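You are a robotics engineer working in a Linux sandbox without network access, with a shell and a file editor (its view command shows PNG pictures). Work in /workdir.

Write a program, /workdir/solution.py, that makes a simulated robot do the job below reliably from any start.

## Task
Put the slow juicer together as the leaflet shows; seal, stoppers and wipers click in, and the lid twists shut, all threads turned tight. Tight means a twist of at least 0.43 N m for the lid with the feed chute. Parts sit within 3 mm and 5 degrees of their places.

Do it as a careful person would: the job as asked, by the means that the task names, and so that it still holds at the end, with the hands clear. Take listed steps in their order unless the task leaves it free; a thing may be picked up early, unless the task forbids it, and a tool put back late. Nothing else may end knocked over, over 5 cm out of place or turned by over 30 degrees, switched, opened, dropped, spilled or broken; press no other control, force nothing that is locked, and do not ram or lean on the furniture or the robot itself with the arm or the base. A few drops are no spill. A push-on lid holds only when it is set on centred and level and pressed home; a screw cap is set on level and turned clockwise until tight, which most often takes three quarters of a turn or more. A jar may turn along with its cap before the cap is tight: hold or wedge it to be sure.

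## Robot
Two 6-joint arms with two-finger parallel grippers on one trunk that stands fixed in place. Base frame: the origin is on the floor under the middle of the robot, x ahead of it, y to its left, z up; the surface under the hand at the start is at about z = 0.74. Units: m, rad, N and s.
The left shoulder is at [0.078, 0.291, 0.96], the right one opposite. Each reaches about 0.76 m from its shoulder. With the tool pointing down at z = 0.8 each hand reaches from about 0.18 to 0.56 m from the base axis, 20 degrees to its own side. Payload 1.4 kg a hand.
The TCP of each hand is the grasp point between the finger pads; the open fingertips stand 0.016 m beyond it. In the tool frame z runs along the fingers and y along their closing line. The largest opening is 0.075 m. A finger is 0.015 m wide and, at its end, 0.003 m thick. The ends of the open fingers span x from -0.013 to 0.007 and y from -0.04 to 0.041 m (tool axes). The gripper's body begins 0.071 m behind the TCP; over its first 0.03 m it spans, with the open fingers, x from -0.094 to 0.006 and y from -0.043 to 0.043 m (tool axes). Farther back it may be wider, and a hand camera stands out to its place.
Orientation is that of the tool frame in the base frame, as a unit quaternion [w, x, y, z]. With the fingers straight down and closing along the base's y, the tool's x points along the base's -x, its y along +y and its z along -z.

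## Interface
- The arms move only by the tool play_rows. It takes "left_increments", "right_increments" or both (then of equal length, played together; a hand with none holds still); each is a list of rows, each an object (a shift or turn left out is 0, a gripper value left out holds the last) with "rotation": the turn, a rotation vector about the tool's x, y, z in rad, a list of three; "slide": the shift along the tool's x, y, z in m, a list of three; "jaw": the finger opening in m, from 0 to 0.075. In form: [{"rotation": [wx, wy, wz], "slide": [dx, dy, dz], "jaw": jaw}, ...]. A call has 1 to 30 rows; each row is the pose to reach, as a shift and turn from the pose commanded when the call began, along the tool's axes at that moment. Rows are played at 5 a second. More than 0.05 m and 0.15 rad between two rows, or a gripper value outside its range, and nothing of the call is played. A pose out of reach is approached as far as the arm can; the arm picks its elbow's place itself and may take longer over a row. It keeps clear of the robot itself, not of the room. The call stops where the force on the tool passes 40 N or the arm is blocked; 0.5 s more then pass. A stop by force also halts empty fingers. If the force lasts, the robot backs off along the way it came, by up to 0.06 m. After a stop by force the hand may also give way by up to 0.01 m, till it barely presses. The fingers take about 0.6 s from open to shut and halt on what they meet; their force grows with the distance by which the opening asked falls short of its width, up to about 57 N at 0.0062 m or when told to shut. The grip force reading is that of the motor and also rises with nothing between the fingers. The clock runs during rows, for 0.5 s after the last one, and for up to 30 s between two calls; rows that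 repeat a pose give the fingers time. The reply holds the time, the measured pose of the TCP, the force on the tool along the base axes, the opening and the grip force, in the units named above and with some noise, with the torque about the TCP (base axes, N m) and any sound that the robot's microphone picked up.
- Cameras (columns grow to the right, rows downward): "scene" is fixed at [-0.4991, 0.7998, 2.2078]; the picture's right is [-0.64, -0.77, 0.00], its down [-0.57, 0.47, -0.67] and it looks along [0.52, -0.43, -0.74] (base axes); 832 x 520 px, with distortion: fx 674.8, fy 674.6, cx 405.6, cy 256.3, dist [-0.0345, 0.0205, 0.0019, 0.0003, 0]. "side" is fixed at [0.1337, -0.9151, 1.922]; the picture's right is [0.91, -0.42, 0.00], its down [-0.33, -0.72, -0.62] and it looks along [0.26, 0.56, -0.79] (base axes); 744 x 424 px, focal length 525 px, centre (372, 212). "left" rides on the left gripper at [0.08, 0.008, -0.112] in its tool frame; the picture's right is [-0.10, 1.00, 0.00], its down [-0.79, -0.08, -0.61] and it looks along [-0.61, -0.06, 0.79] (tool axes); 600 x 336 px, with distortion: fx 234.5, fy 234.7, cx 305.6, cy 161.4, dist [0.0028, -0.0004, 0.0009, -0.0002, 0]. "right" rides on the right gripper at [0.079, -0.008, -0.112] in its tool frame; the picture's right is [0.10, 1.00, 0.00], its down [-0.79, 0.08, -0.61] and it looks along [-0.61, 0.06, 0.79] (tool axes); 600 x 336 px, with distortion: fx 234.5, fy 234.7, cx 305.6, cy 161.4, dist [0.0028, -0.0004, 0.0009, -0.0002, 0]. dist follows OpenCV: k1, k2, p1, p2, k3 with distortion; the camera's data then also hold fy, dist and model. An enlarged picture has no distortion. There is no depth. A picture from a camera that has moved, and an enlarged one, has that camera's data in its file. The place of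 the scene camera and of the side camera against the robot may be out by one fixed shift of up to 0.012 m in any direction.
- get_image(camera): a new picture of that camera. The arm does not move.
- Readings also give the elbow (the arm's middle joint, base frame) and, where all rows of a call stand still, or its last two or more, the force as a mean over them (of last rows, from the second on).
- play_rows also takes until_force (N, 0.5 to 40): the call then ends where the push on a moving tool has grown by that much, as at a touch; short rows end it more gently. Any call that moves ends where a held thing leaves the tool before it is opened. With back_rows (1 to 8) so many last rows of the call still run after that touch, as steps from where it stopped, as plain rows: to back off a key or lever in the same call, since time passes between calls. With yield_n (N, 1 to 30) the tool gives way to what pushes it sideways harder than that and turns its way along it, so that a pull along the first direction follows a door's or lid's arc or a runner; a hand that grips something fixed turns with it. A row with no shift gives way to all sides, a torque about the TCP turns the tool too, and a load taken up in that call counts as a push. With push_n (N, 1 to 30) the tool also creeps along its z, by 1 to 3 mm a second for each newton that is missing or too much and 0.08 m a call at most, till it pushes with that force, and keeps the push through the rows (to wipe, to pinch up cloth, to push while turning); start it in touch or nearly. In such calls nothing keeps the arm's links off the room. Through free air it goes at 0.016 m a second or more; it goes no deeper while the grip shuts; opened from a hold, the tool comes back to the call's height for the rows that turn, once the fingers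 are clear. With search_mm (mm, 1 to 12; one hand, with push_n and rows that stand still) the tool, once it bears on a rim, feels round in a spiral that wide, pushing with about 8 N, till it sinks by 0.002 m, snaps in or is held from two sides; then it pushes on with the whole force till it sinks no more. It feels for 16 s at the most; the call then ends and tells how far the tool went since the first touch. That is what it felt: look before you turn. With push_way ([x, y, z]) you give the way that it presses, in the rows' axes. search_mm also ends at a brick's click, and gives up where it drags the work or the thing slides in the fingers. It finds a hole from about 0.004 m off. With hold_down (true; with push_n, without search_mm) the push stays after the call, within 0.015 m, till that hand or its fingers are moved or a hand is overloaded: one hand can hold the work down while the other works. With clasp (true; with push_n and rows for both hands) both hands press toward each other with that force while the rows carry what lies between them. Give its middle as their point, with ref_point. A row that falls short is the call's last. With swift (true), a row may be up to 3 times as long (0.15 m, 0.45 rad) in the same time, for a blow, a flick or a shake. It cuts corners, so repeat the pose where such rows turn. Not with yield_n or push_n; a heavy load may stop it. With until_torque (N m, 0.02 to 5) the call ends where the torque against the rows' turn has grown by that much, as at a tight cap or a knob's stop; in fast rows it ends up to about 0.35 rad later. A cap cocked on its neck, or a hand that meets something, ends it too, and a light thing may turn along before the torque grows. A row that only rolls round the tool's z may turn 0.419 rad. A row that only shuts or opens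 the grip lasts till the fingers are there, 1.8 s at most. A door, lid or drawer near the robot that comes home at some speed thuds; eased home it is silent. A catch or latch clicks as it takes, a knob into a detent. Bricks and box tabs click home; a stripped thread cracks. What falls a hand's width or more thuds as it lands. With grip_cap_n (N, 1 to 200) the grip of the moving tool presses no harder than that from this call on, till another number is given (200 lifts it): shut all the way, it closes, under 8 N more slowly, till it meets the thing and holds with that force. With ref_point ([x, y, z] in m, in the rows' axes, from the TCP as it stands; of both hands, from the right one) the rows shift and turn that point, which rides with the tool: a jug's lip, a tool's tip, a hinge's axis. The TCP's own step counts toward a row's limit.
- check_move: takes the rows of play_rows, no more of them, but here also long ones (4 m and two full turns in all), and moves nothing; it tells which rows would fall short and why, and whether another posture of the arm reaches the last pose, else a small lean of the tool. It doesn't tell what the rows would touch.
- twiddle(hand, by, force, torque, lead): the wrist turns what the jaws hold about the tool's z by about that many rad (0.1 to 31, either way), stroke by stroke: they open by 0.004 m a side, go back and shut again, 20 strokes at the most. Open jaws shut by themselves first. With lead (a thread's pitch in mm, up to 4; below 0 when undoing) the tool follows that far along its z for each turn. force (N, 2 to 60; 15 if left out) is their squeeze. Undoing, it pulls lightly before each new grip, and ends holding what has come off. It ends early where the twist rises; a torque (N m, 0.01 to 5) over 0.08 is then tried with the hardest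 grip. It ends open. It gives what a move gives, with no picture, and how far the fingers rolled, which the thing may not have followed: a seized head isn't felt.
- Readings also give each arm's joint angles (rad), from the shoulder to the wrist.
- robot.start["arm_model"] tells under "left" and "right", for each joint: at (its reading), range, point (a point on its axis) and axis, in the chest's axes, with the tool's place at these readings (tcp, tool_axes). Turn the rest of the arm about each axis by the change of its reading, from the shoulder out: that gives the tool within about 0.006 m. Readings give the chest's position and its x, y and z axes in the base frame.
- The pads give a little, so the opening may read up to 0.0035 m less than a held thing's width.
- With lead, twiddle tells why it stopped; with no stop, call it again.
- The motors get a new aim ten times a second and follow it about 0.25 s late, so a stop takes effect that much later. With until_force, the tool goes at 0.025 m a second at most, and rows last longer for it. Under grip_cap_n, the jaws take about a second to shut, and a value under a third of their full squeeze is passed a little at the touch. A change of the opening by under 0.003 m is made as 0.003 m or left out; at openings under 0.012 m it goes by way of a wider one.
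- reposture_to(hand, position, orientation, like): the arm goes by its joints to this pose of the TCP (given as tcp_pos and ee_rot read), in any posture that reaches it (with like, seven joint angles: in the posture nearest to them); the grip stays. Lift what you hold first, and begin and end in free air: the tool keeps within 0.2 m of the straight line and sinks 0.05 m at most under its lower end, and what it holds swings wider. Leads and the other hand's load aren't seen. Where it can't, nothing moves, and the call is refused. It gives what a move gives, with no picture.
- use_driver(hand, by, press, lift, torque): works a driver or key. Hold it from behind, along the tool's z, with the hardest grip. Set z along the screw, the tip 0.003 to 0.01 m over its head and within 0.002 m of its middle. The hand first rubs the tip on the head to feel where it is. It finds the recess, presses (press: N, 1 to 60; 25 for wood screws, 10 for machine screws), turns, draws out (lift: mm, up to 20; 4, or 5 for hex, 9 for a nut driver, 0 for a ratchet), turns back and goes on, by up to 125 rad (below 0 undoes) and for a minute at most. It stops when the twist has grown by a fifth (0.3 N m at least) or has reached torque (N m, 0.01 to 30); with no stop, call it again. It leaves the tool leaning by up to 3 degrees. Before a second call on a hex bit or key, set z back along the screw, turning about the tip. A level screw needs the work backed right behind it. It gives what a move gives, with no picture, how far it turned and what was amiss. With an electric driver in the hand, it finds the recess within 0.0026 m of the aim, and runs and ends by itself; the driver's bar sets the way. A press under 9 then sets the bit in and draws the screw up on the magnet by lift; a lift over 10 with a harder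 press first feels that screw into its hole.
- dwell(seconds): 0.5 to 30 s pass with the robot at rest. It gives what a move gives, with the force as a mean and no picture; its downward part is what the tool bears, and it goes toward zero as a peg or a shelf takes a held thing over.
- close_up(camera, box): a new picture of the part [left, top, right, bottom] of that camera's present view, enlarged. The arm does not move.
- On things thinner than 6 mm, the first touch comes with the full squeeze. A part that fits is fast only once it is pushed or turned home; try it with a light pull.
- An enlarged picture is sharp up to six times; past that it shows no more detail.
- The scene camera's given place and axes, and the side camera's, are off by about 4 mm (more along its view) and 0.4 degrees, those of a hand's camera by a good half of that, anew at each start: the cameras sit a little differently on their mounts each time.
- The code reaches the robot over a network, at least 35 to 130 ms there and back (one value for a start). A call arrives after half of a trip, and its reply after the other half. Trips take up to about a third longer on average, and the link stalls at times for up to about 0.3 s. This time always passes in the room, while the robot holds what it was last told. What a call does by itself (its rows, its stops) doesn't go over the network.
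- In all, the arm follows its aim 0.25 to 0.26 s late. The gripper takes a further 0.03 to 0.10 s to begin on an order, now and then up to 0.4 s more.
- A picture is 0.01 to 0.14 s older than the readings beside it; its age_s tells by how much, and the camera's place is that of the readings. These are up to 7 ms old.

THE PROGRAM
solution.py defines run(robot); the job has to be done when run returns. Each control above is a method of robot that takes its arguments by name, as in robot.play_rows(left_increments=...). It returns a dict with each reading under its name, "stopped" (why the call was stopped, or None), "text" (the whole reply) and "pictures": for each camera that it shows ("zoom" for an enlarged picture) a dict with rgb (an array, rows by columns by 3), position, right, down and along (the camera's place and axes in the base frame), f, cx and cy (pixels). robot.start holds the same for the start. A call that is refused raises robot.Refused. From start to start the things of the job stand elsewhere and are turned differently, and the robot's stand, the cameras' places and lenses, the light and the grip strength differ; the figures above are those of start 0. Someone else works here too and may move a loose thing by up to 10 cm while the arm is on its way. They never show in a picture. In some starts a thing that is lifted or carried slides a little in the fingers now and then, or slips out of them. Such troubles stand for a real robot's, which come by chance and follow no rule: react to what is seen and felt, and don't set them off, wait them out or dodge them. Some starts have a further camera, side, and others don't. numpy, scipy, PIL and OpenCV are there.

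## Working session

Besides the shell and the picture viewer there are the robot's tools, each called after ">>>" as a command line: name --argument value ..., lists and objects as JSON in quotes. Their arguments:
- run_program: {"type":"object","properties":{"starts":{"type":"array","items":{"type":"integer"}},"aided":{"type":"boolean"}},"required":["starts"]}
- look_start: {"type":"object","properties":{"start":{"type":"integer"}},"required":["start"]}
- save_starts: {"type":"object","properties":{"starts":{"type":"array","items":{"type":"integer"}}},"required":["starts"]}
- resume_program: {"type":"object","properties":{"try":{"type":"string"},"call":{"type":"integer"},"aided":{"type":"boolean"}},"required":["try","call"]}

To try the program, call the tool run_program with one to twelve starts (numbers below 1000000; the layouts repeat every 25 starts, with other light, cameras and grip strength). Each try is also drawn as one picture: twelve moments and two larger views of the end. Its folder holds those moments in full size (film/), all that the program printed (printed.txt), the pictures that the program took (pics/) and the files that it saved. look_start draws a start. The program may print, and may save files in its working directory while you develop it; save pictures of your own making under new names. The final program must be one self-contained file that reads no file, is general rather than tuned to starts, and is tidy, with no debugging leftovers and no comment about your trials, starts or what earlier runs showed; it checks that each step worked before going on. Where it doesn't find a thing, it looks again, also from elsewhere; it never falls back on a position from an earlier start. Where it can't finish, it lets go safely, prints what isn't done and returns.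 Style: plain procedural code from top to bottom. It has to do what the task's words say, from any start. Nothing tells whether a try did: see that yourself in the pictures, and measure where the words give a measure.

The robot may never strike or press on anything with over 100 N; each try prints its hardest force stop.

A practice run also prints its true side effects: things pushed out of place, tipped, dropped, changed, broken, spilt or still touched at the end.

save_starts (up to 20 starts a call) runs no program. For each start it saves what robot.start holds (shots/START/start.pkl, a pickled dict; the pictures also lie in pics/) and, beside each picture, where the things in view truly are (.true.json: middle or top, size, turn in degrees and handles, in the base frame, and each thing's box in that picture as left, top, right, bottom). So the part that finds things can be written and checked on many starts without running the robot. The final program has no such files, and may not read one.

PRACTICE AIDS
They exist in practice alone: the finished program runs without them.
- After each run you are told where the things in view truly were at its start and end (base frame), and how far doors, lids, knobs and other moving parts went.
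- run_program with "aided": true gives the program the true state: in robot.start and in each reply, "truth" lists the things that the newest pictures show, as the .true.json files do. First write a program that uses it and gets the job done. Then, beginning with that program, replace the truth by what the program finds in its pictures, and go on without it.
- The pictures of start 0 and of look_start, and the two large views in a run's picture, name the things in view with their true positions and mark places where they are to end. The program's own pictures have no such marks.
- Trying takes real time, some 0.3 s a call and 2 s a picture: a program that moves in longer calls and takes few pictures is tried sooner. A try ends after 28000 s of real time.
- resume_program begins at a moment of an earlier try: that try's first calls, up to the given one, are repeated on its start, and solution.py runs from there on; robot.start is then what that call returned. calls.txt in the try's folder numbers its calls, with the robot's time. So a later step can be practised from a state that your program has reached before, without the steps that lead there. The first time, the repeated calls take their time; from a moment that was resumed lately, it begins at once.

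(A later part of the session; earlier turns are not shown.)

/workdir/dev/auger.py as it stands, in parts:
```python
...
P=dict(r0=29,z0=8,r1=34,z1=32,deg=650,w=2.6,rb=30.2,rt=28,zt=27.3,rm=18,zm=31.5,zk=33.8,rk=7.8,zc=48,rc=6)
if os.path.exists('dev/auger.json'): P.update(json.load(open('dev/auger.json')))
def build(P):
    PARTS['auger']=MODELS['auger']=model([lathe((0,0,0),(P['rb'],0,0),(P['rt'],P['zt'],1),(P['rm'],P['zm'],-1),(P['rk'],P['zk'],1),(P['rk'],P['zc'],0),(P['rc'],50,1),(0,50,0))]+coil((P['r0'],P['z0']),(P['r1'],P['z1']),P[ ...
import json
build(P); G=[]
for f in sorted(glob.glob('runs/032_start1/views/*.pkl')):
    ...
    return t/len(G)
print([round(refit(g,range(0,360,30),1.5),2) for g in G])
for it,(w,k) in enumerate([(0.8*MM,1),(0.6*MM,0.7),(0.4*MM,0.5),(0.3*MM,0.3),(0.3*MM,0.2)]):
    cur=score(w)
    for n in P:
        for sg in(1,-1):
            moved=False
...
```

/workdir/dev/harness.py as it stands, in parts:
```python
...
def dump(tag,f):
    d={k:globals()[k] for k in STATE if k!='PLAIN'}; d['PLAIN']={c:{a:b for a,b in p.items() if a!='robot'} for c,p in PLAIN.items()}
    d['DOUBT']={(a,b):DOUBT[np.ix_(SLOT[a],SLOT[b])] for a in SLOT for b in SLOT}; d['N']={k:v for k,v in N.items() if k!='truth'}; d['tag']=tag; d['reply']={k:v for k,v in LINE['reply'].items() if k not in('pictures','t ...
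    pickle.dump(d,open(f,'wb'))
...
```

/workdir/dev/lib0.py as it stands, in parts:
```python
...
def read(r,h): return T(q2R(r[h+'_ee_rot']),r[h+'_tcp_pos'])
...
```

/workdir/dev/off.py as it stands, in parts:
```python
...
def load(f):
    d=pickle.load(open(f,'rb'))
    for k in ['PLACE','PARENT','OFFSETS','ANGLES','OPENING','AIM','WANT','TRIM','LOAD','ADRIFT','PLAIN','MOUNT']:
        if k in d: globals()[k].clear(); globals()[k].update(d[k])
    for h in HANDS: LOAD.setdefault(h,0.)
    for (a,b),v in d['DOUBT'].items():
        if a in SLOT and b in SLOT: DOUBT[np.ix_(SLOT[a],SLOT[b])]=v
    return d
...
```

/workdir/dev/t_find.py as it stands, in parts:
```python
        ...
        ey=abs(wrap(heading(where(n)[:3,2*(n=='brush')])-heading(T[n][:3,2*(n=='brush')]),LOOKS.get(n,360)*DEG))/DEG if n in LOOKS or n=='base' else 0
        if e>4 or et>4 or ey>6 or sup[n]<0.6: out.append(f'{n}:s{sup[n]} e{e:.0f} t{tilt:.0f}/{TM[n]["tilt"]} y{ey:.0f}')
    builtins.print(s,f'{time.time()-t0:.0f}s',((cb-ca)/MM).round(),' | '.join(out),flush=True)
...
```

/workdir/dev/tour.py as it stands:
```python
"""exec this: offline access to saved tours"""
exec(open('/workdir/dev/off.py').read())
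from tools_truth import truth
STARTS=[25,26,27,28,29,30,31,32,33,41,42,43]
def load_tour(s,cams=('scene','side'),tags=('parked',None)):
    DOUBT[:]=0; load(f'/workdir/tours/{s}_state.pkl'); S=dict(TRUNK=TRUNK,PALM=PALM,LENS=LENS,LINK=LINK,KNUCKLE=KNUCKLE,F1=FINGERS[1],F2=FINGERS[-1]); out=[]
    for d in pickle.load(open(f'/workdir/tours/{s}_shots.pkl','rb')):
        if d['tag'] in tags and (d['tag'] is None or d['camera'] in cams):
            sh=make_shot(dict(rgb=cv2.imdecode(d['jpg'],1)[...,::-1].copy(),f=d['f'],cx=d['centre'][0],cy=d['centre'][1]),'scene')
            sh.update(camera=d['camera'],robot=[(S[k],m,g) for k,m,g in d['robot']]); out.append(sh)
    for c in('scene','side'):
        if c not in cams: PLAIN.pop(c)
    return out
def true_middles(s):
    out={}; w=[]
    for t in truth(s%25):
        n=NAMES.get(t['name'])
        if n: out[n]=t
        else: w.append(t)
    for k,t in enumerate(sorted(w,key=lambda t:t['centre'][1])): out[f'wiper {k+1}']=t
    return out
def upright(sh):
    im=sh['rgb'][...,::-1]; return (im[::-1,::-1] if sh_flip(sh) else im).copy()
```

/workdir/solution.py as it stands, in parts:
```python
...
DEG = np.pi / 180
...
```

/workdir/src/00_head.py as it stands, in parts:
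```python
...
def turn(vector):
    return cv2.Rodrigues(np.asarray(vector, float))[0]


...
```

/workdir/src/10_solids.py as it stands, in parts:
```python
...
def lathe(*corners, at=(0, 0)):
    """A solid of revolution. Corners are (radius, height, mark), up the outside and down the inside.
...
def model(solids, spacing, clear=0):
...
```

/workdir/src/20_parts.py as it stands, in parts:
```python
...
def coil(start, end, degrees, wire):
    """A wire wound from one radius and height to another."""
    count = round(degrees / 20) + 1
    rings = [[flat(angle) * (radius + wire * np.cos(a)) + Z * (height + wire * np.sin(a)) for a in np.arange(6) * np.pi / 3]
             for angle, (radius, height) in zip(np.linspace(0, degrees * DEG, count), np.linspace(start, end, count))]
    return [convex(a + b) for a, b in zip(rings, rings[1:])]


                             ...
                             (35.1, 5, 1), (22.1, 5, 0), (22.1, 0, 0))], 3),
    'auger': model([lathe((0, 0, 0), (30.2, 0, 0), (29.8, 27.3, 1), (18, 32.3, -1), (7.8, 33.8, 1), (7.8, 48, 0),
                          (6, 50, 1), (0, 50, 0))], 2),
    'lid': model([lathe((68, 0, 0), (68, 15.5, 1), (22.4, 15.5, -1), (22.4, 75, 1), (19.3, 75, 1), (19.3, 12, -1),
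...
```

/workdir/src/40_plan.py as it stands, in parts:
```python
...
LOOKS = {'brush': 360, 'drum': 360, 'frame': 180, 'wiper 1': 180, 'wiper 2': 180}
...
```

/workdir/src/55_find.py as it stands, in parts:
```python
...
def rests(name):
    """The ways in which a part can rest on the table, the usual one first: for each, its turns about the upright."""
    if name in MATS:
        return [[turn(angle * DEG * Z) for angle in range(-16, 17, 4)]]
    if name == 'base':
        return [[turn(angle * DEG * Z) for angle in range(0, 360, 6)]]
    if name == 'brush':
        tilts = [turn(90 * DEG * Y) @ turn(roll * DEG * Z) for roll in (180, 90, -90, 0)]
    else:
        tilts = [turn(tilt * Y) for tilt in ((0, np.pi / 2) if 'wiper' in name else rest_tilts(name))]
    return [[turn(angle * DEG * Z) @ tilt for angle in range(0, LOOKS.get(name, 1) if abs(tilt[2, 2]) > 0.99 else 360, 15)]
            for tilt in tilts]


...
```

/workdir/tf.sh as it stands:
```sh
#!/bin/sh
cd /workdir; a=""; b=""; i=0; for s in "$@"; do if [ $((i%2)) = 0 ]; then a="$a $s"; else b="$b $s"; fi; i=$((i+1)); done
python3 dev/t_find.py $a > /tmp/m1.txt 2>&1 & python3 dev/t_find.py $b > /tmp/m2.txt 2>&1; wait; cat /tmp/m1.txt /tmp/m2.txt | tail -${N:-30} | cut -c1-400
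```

View /workdir/v/a.png

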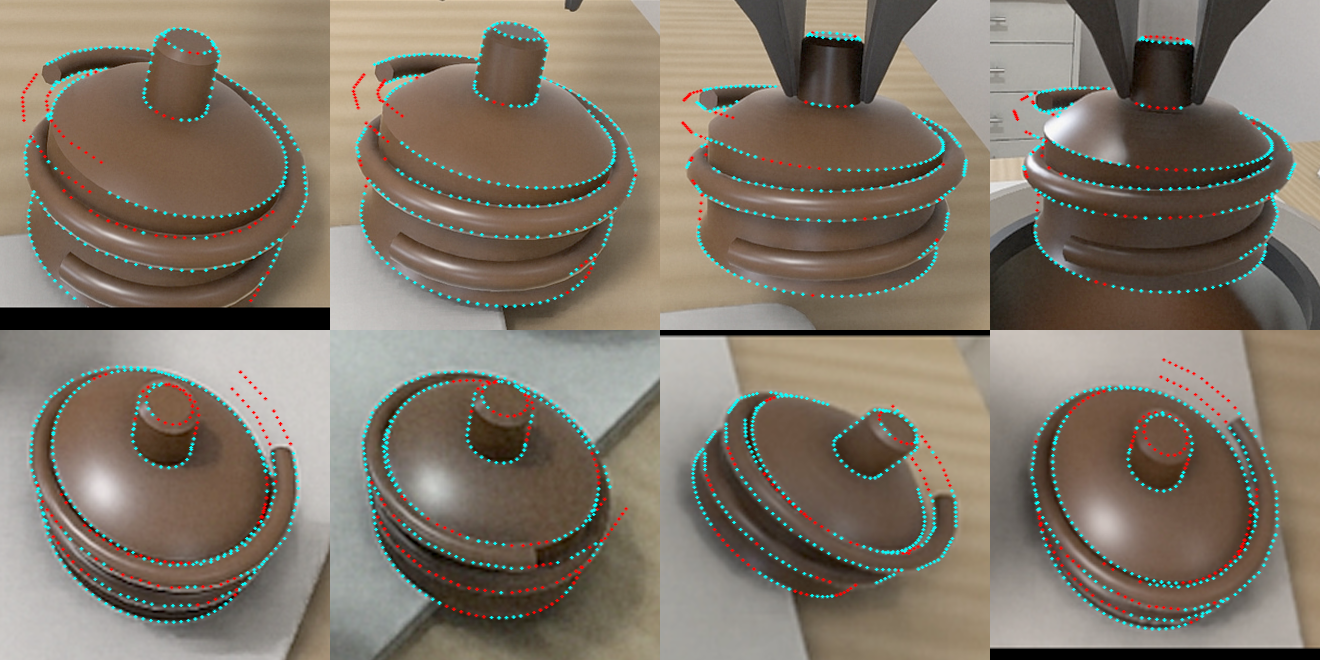

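```bash
cd /workdir && python3 - <<'E'
import json
P=json.load(open('dev/auger.json')); P.update(deg=720,z0=4.5,z1=30.1,r0=28.8,r1=33.6,w=2.85,top=50); json.dump(P,open('dev/auger.json','w'))
s=open('dev/auger.py').read().replace("(P['rc'],50,1),(0,50,0)","(P['rc'],P['top'],1),(0,P['top'],0)").replace("if os.path.exists","import json\nif os.path.exists").replace("for n in P:\n","for n in [n for n in P if n!='deg']:\n").replace("range(0,360,30)","range(0,360,20)")
open('dev/auger.py','w').write(s)
E
timeout 575 python3 dev/auger.py | tail -1; python3 -c "
import cv2; i=cv2.imread('/workdir/v/a.png'); cv2.imwrite('/workdir/v/a.png',cv2.resize(i,None,fx=0.75,fy=0.75,interpolation=cv2.INTER_AREA))"
```

```text
0.602 {'r0': 27.8, 'z0': 2.9, 'r1': 33.6, 'z1': 30.3, 'deg': 720, 'w': 2.9, 'rb': 29.6, 'rt': 28.8, 'zt': 26.3, 'rm': 22.1, 'zm': 31.9, 'zk': 34.2, 'rk': 7.8, 'zc': 47.8, 'rc': 6, 'top': 50.2} [0.67, 0.68, 0.6, 0.52, 0.6, 0.56, 0.59, 0.59]
```

View /workdir/v/a.png

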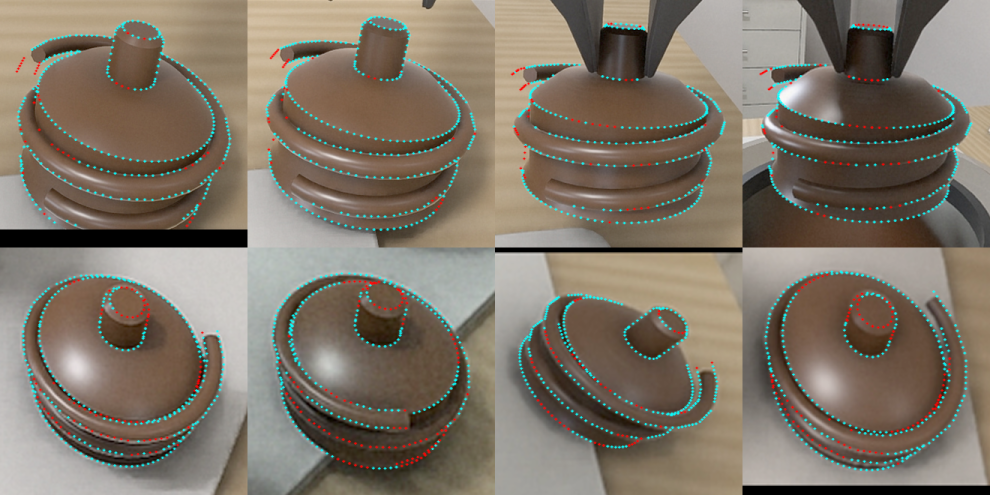

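```bash
cd /workdir && python3 - <<'E'
p='src/20_parts.py'; s=open(p).read()
a=s.index("    'auger': model("); b=s.index("    'lid': model(")
s=s[:a]+"""    'auger': model([lathe((0, 0, 0), (29.6, 0, 0), (28.8, 26.3, 1), (22.1, 31.9, -1), (7.8, 34.2, 1), (7.8, 47.8, 0),
                          (6, 50, 1), (0, 50, 0)), *coil((28.2, 4.5), (33.5, 30), 670, 2.85)], 2),
"""+s[b:]
open(p,'w').write(s)
p='src/55_find.py'; s=open(p).read()
s=s.replace('''    return [[turn(angle * DEG * Z) @ tilt for angle in range(0, LOOKS.get(name, 1) if abs(tilt[2, 2]) > 0.99 else 360, 15)]
            for tilt in tilts]''','''    period = 360 if name == 'auger' else LOOKS.get(name, 1)
    return [[turn(angle * DEG * Z) @ tilt for angle in range(0, period if abs(tilt[2, 2]) > 0.99 else 360, 15)]
            for tilt in tilts]''')
open(p,'w').write(s)
E
sed -i 's/if e>4 or et>4 or ey>6 or/if e>4+4*(n=="brush") or et>4 or ey>6+6*("wiper" in n) or/' dev/t_find.py
./tf.sh 25 26 27 28 29 30 31 32 33 41 42 43;  CAMS=scene ./tf.sh 25 26 27 28 29 30 31 32 33 41 42 43
```

```text
25 36s [ 2. -3.  0.] 
27 33s [-0.  5.  0.] brush:s0.96 e11 t90/90 y0
29 35s [-3.  2.  1.] wiper 1:s0.81 e13 t1/0 y0
31 38s [-4.  4.  1.] wiper 2:s0.81 e9 t0/0 y8
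33 38s [-2.  2. -0.] 
42 45s [-4.  0. -0.] drum:s0.48 e1 t0/0 y1 | funnel:s0.53 e3 t15/15 y0
26 37s [-3.  3. -1.] funnel:s0.53 e2 t11/11 y0
28 32s [-3.  1.  1.] wiper 1:s0.78 e7 t2/0 y7 | funnel:s0.58 e2 t14/14 y0
30 31s [-2. -0.  0.] wiper 2:s0.85 e10 t1/0 y1
32 33s [-1. -0. -0.] funnel:s0.58 e2 t1/0 y0
41 41s [-3.  3.  0.] 
43 35s [-3. -2.  1.] drum:s0.55 e2 t0/0 y1
25 33s [-1.  0.  0.] 
27 35s [-1.  0. -0.] 
29 37s [-3.  2.  0.] 
31 34s [-2.  4.  0.] 
33 34s [-2. -0.  0.] wiper 1:s0.77 e2 t2/0 y26 | pusher:s0.78 e1 t79/85 y0
42 48s [-4.  4. -1.] drum:MISSING(0.4) | funnel:s0.54 e2 t15/15 y0
26 38s [-3.  2. -0.] funnel:s0.55 e2 t11/11 y0
28 33s [-2.  1.  0.] funnel:s0.55 e2 t14/14 y0
30 37s [-3. -1. -0.] right mat:s0.58 | beaker:s0.59 e3 t1/0 y0 | drum:s0.57 e5 t1/0 y1 | lid:s0.59 | funnel:s0.48 e4 t1/0 y0
32 32s [-0.  2.  0.] 
41 36s [-2. -2.  1.] base:s0.77 e0 t0/0 y180
43 35s [-3. -1.  0.] right mat:s0.59 | drum:s0.44 e4 t179/0 y158
```

```bash
cd /workdir && ls && wc -l src/* dev/*.py
```

```text
__pycache__
build.sh
ck
dev
lg.sh
mk.sh
mont.py
old
ov.py
pics
runs
shots
solution.py
src
start0
tf.sh
tl.sh
tools_truth.py
tours
v
    94 src/00_head.py
   163 src/10_solids.py
    79 src/20_parts.py
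    96 src/25_robot.py
   169 src/30_state.py
   220 src/35_fit.py
   315 src/40_plan.py
   199 src/45_move.py
   144 src/50_look.py
   215 src/55_find.py
   101 src/60_hold.py
   125 src/65_base.py
   116 src/70_seat.py
    75 src/75_press.py
    64 src/80_twist.py
    54 dev/align.py
    19 dev/armfit.py
    32 dev/armfit2.py
    44 dev/auger.py
    16 dev/e1.py
    46 dev/e2.py
    17 dev/e3.py
    29 dev/e_survey.py
    44 dev/env.py
    10 dev/env2.py
   109 dev/harness.py
    14 dev/joint.py
    25 dev/kp.py
   146 dev/lib0.py
     4 dev/m1.py
    34 dev/m2.py
    14 dev/m3.py
    13 dev/m4.py
     3 dev/m5.py
    15 dev/m6.py
    62 dev/mock.py
    23 dev/off.py
    53 dev/params.py
    17 dev/prof.py
    23 dev/reach.py
    53 dev/shape.py
    35 dev/shape2.py
    53 dev/shape3.py
    14 dev/showv.py
    14 dev/t_base.py
    26 dev/t_find.py
    23 dev/t_fit.py
    19 dev/t_probe.py
    23 dev/t_probe2.py
     6 dev/t_route.py
    16 dev/top.py
    15 dev/top2.py
    23 dev/tour.py
    17 dev/tour_ref.py
  3378 total
```

```bash
cd /workdir && cat src/00_head.py src/10_solids.py src/20_parts.py
```

```text
"""Put the slow juicer together as its leaflet shows.

Every part has a small solid model. Its pose is found by fitting the model's edges to enlarged
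pictures, and is measured again before each grip, in the grip, and after each step.
"""
import itertools
from operator import itemgetter

import cv2
import numpy as np
from scipy.spatial import ConvexHull
from scipy.spatial.transform import Rotation

MM = 1e-3
DEG = np.pi / 180
X, Y, Z = np.eye(3)
TABLE = 0.74
MAT = 0.7477
first = itemgetter(0)


# ---------------------------------------------------------------- poses

def turn(vector):
    return cv2.Rodrigues(np.asarray(vector, float))[0]


def turn_of(matrix):
    return Rotation.from_matrix(matrix[:3, :3]).as_rotvec()


def pose(rotation=None, position=None):
    m = np.eye(4)
    if rotation is not None:
        m[:3, :3] = rotation
    if position is not None:
        m[:3, 3] = position
    return m


def inverse(m):
    return pose(m[:3, :3].T, -m[:3, :3].T @ m[:3, 3])


def apply(m, points):
    return np.asarray(points) @ m[:3, :3].T + m[:3, 3]


def shifted(m, shift):
    return pose(m[:3, :3], m[:3, 3] + shift)


def turned(m, vector, pivot):
    r = turn(vector)
    return pose(r @ m[:3, :3], pivot + r @ (m[:3, 3] - pivot))


def norm(v):
    return np.linalg.norm(v, axis=-1)


def unit(v):
    return v / (norm(v)[..., None] + 1e-12)


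def wrap(angle, period=2 * np.pi):
    return (angle + period / 2) % period - period / 2


def heading(v):
    return np.arctan2(v[1], v[0])


def flat(angle):
    return np.array([np.cos(angle), np.sin(angle), 0.0])


def angle_between(a, b):
    return np.arctan2(norm(np.cross(a, b)), a @ b)


def swing(a, b):
    """The shortest turn, as a vector, that brings direction a to direction b."""
    return unit(np.cross(a, b)) * angle_between(a, b)


def between(a, b, share):
    return pose(turn(share * turn_of(b[:3, :3] @ a[:3, :3].T)) @ a[:3, :3],
                a[:3, 3] + share * (b[:3, 3] - a[:3, 3]))


def standing(position, yaw=0.0):
    return pose(turn(yaw * Z), position)


# ---------------------------------------------------------------- solid models (sizes in mm)

def lathe(*corners, at=(0, 0)):
    """A solid of revolution. Corners are (radius, height, mark), up the outside and down the inside.

    Mark 1: the corner shows as a line; 0: only where it is the outline; -1: never.
    """
    c = np.array(corners, float)
    return {'rz': c[:, :2] * MM, 'mark': c[:, 2], 'at': np.array([*at, 0.0]) * MM}


def convex(corners, mark=0):
    """The convex solid round some corners, with its faces' planes and its edges."""
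    corners = np.array(list(corners), float) * MM
    hull = ConvexHull(corners)
    planes = hull.equations
    edges = [(*corners[np.delete(hull.simplices[i], k)], planes[i, :3], planes[j, :3])
             for (i, k), j in np.ndenumerate(hull.neighbors) if i < j and planes[i, :3] @ planes[j, :3] < 0.97]
    edges = [edge for edge in edges if norm(edge[0] - edge[1]) > 2.9 * MM]
    return {'planes': np.unique(planes.round(7), axis=0), 'edges': edges, 'faces': corners[hull.simplices],
            'mark': mark}


def block(x, y, z, mark=0):
    return convex(itertools.product(x, y, z), mark)


def ring_points(solid, radius, height, angles):
    radial = np.stack([np.cos(angles), np.sin(angles), 0 * angles], 1)
    return solid['at'] + radial * np.reshape(radius, (-1, 1)) + np.reshape(height, (-1, 1)) * Z, radial


def face_normals(solid):
    step = np.roll(solid['rz'], -1, 0) - solid['rz']
    return unit(np.stack([step[:, 1], -step[:, 0]], 1))


def creases(solid, spacing):
    """Points on a solid's corners: place, direction, the two faces' normals and the mark."""
    out = []
    if 'rz' in solid:
        normals = face_normals(solid)
        for k, (radius, height) in enumerate(solid['rz']):
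            if radius > 0 and solid['mark'][k] >= 0:
                count = max(20, int(2 * np.pi * radius / spacing))
                points, radial = ring_points(solid, radius, np.full(count, height),
                                             np.arange(count) * 2 * np.pi / count)
                faces = [radial * n[0] + Z * n[1] for n in (normals[k - 1], normals[k])]
                out.append(np.c_[points, np.cross(Z, radial), faces[0], faces[1], np.full(count, solid['mark'][k])])
    elif solid['mark'] >= 0:
        for a, b, one, other in solid['edges']:
            count = max(2, int(norm(b - a) / spacing))
            points = a + (np.arange(count)[:, None] + 0.7) / (count + 0.4) * (b - a)
            out.append(np.c_[points, np.tile([*unit(b - a), *one, *other, solid['mark']], (count, 1))])
    return out


def model(solids, spacing, clear=0):
    """A part made of solids. Clear is 1 if other things show through it, and 2 if its own far edges do, too."""
    part = dict(solids=solids, spacing=spacing * MM, clear=clear)
    part['creases'] = np.vstack([c for s in solids for c in creases(s, part['spacing'])])
    part['skin'] = np.vstack([skin(s, max(part['spacing'] * 2, 4 * MM)) for s in solids])
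    low, high = part['skin'].min(0), part['skin'].max(0)
    part['middle'] = np.array([0, 0, (low[2] + high[2]) / 2])
    part['radius'] = norm(part['skin'] - part['middle']).max()
    part['box'] = (high + low) / 2, (high - low) / 2
    return part


def skin(solid, spacing):
    """Points spread over a solid's surface."""
    out = []
    if 'rz' not in solid:
        for face in solid['faces']:
            count = int(norm(face - np.roll(face, 1, 0)).max() / spacing * 1.5) + 1
            out += [np.array([i, j, count - i - j]) @ face / count
                    for i in range(count + 1) for j in range(count + 1 - i)]
        points = np.vstack([solid['faces'].reshape(-1, 3), out])
        return points[np.unique((points / spacing).round(), axis=0, return_index=True)[1]]
    for a, b in zip(solid['rz'], np.roll(solid['rz'], -1, 0)):
        for radius, height in np.linspace(a, b, int(norm(b - a) / spacing) + 1, endpoint=False):
            count = int(2 * np.pi * radius / spacing) + 1
            out.append(ring_points(solid, radius, np.full(count, height), np.arange(count) * 2 * np.pi / count)[0])
    return np.vstack(out)


def outline(part, eye):
    """The edges that a camera at eye could see: points, their directions and the ways out of the solid."""
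    c = part['creases']
    view = eye - c[:, :3]
    front = [(c[:, k:k + 3] * view).sum(1) > 0 for k in (6, 9)]
    marked = (c[:, 12] > 0) & (front[0] | front[1] | (part['clear'] > 1))
    c = c[(front[0] != front[1]) | marked]
    out = [np.c_[c[:, :6], unit(c[:, 6:9] + c[:, 9:12])]]
    for solid in part['solids']:
        if 'rz' not in solid:
            continue
        e = eye - solid['at']
        for a, b, n in zip(solid['rz'], np.roll(solid['rz'], -1, 0), face_normals(solid)):
            if n[0] < 0.2 or norm(b - a) < 2.5 * MM:
                continue
            cosine = (a[0] + (b[0] - a[0]) * (e[2] - a[1]) / (b[1] - a[1])) / (np.hypot(e[0], e[1]) + 1e-9)
            if abs(cosine) < 0.95:
                count = max(2, int(norm(b - a) / part['spacing']))
                rz = np.tile(a + (np.arange(count)[:, None] + 0.5) / count * (b - a), (2, 1))
                angles = heading(e) + np.repeat([-1, 1], count) * np.arccos(cosine)
                points, radial = ring_points(solid, rz[:, 0], rz[:, 1], angles)
                out.append(np.c_[points, Z * n[0] - radial * n[1], radial * n[0] + Z * n[1]])
    out = np.vstack(out)
    return out[:, :3], out[:, 3:6], out[:, 6:]


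def hides(part, points, eye, margin=0.0):
    """Which of the points the part hides from the eye; flat faces count as standing out by margin."""
    hidden = np.zeros(len(points), bool)
    ray = eye - points
    share = np.clip(((part['middle'] - points) * ray).sum(1) / (ray * ray).sum(1), 0, 1)
    near = np.flatnonzero(norm(points + share[:, None] * ray - part['middle']) < part['radius'] + margin)
    if not len(near):
        return hidden
    d = ray[near] + 1e-12
    for solid in part['solids']:
        if 'rz' not in solid:
            rate = d @ solid['planes'][:, :3].T
            t = (margin - points[near] @ solid['planes'][:, :3].T - solid['planes'][:, 3]) / rate
            hidden[near] |= np.where(rate < 0, t, 0).max(1).clip(0) < np.where(rate > 0, t, 1).min(1).clip(max=1)
            continue
        p = points[near] - solid['at']
        a = solid['rz']
        dr, dz = (np.roll(a, -1, 0) - a).T
        dz = np.where(np.abs(dz) < 1e-6, 1e-6, dz)
        t0, t1 = (a[:, 1] - p[:, 2:]) / d[:, 2:], dz / d[:, 2:]
        dd, pd = (d[:, :2] ** 2).sum(1)[:, None], (p[:, :2] * d[:, :2]).sum(1)[:, None]
        qa = dd * t1 ** 2 - dr ** 2 + 1e-20
        qb = (dd * t0 + pd) * t1 - a[:, 0] * dr
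        qc = (p[:, :2] ** 2).sum(1)[:, None] + (2 * pd + dd * t0) * t0 - a[:, 0] ** 2
        square = qb * qb - qa * qc
        for sign in (-1, 1):
            along = (sign * np.sqrt(np.maximum(square, 0)) - qb) / qa
            t = t0 + along * t1
            hidden[near] |= ((square > 0) & (along >= 0) & (along <= 1) & (t > 0) & (t < 1)).any(1)
    return hidden


def distance(part, points):
    """How far the points lie outside the part (below 0: inside)."""
    best = np.full(len(points), np.inf)
    for solid in part['solids']:
        if 'rz' in solid:
            p = points - solid['at']
            a = solid['rz']
            dr, dz = (np.roll(a, -1, 0) - a).T
            r, z = np.hypot(p[:, 0], p[:, 1])[:, None] - a[:, 0], p[:, 2:] - a[:, 1]
            share = np.clip((r * dr + z * dz) / (dr * dr + dz * dz), 0, 1)
            gap = np.sqrt(((r - share * dr) ** 2 + (z - share * dz) ** 2).min(1))
            crossings = ((z < 0) != (z < dz)) & (r < dr * z / (dz + 1e-12))
            gap[crossings.sum(1) % 2 == 1] *= -1
        else:
            gap = (points @ solid['planes'][:, :3].T + solid['planes'][:, 3]).max(1)
        best = np.minimum(best, gap)
    return best

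# ---------------------------------------------------------------- the juicer's parts

def tube(outer, inner, low, high, marks=(1, 1, 1, 1), at=(0, 0)):
    return lathe(*zip((outer, outer, inner, inner), (low, high, high, low), marks), at=at)


def plug(stem, head, step, height, bore=0):
    return lathe((bore, 0, 0), (stem - 1, 0, 0), (stem, 1, 0), (stem, step, -1), (head, step, 0),
                 (head, height - 1.3, 0), (head - 1.3, height, 0), (bore, height, 1))


def can(height, mark):
    return lathe((0, 0, 0), (37.9, 0, mark), (37.9, height, 1), (35.4, height, 1), (35.4, 3, -1), (0, 3, 0))


def coil(start, end, degrees, wire):
    """A wire wound from one radius and height to another."""
    count = round(degrees / 20) + 1
    rings = [[flat(angle) * (radius + wire * np.cos(a)) + Z * (height + wire * np.sin(a)) for a in np.arange(6) * np.pi / 3]
             for angle, (radius, height) in zip(np.linspace(0, degrees * DEG, count), np.linspace(start, end, count))]
    return [convex(a + b) for a, b in zip(rings, rings[1:])]


def mat(stands):
    board = convex((sx * x, sy * y, z) for x, y in ((200, 146), (191, 155)) for sx in (-1, 1) for sy in (-1, 1)
                   for z in (0, 7.7))
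    return model([board] + [block((x - 11, x + 11), (y - 7, y + 7), (7, 20), -1) for x, y in stands], 8, clear=1)


MATS = ('left mat', 'right mat')
STANDS = {'left mat': [(-167, -116), (-167, -61)], 'right mat': [(-171, 118), (-171, 56)]}
RIM = (-1, 1, 1, -1)
WIPER = [block((-2.2, 2.2), (-5.8, 5.8), (0, 54))]
PARTS = {name: mat(STANDS[name]) for name in MATS} | {
    'base': model([
        block((-174.6, 174.6), (-69.7, 69.7), (-0.8, 9)),
        lathe((0, 8, 0), (66.4, 8, -1), (66.4, 10, 1), (62, 139.9, -1), (62, 140, 1), (62, 150, 1),
              (57.6, 150, 1), (57.6, 140, -1), (5.6, 140, -1), (5.6, 172, 0), (4.5, 174, 0), (0, 174, 0)),
        tube(44, 40.6, 8, 12.5, RIM, (128, 0)), tube(44, 40.6, 8, 12.5, RIM, (-128, 0)),
        tube(10.3, 7, 8, 39.7, RIM, (76, -52)),
        block((6.8, 12.7), (66.3, 75.7), (140, 166)), block((-6.8, -12.7), (66.3, 75.7), (140, 166)),
        block((-12.7, 12.7), (66.3, 75.7), (101, 140)),
        convex((12 * np.cos(a), y, 65.3 + 12 * np.sin(a)) for a in np.arange(12) * np.pi / 6 for y in (-67.2, -64)),
    ], 4),
    'brush': model([lathe((0, 0, 0), (4.9, 0, 0), (5.9, 1, 0), (5.9, 88, -1), (0, 88, 0)),
                    block((-4, 3), (-5.6, 5.6), (88, 124.5)), block((3, 14), (-5, 5), (92, 123), -1)], 2.5),
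    'cup': model([can(105, 0)], 3),
    'beaker': model([can(95, 1)], 3, clear=2),
    'sieve': model([lathe((0, 0, 0), (26.5, 0, 0), (33, 19.9, -1), (41, 19.9, 1), (41, 28.8, 1), (30.9, 28.8, 1),
                          (30.9, 19.9, 1), (24.8, 2.8, 1), (0, 2.8, 0))], 3),
    'drum': model([
        lathe((16.9, 0, 1), (57, 0, -1), (57, 10.3, -1), (64, 10.3, 0), (64, 76, 1), (60, 76, 1), (60, 15, 1),
              (16.9, 15, 1)),
        block((-6, 6), (64, 76), (12.3, 49.7)),
        block((64, 119.6), (-12.8, 12.8), (15, 31)), block((-64, -119.6), (-10.4, 10.4), (15, 31)),
        tube(13.2, 10.3, 31, 45.8, RIM, (96, 0)), tube(11, 8, 31, 45.8, RIM, (-96, 0)),
    ], 3.5, clear=1),
    'seal': model([plug(16.4, 21, 14.8, 25, 7)], 2),
    'juice stopper': model([plug(7.5, 12.45, 12, 25.7)], 1.5),
    'pulp stopper': model([plug(9.7, 14.8, 12, 25.7)], 1.5),
    'frame': model([tube(59, 38.9, 0, 5), tube(50.4, 48.3, 40, 45, (0, 0, 0, 0))] + [
        solid for s in (-1, 1) for solid in (
            block((48.6 * s, 58 * s), (-9.5, 9.5), (5, 42.3), 1),
            block((50.6 * s, 55.9 * s), (-6.3, 6.3), (42.3, 42.4)),
            block((-4.9, 4.9), (48.6 * s, 51.9 * s), (5, 40)))], 3),
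    'wiper 1': model(WIPER, 1.5),
    'wiper 2': model(WIPER, 1.5),
    'strainer': model([lathe((37, 0, 0), (47, 50, -1), (47.4, 50, 1), (47.4, 58, 1), (43.4, 58, 1), (43.4, 50, 1),
                             (35.1, 5, 1), (22.1, 5, 0), (22.1, 0, 0))], 3),
    'auger': model([lathe((0, 0, 0), (29.6, 0, 0), (28.8, 26.3, 1), (22.1, 31.9, -1), (7.8, 34.2, 1), (7.8, 47.8, 0),
                          (6, 50, 1), (0, 50, 0)), *coil((28.2, 4.5), (33.5, 30), 670, 2.85)], 2),
    'lid': model([lathe((68, 0, 0), (68, 15.5, 1), (22.4, 15.5, -1), (22.4, 75, 1), (19.3, 75, 1), (19.3, 12, -1),
                        (64.5, 12, -1), (64.5, 0, -1))], 3.5, clear=1),
    'funnel': model([lathe((27.1, 0, 0), (27.1, 14, -1), (46.5, 36, 1), (42.9, 36, 1), (24.5, 15, 1), (18.9, 15, 1),
                           (18.9, 12, 0), (23.3, 12, -1), (23.3, 0, 0))], 3),
    'pusher': model([lathe((0, 0, 0), (16.5, 0, 0), (18, 1.5, 0), (18, 61.8, -1), (23.5, 61.8, 0), (23.5, 65.7, 1),
                           (9, 65.7, -1), (9, 82.3, -1), (10.9, 82.3, 0), (13.9, 85.3, 0), (13.9, 95, 0),
                           (10.9, 98, 0), (0, 98, 0))], 2.5),
}
```

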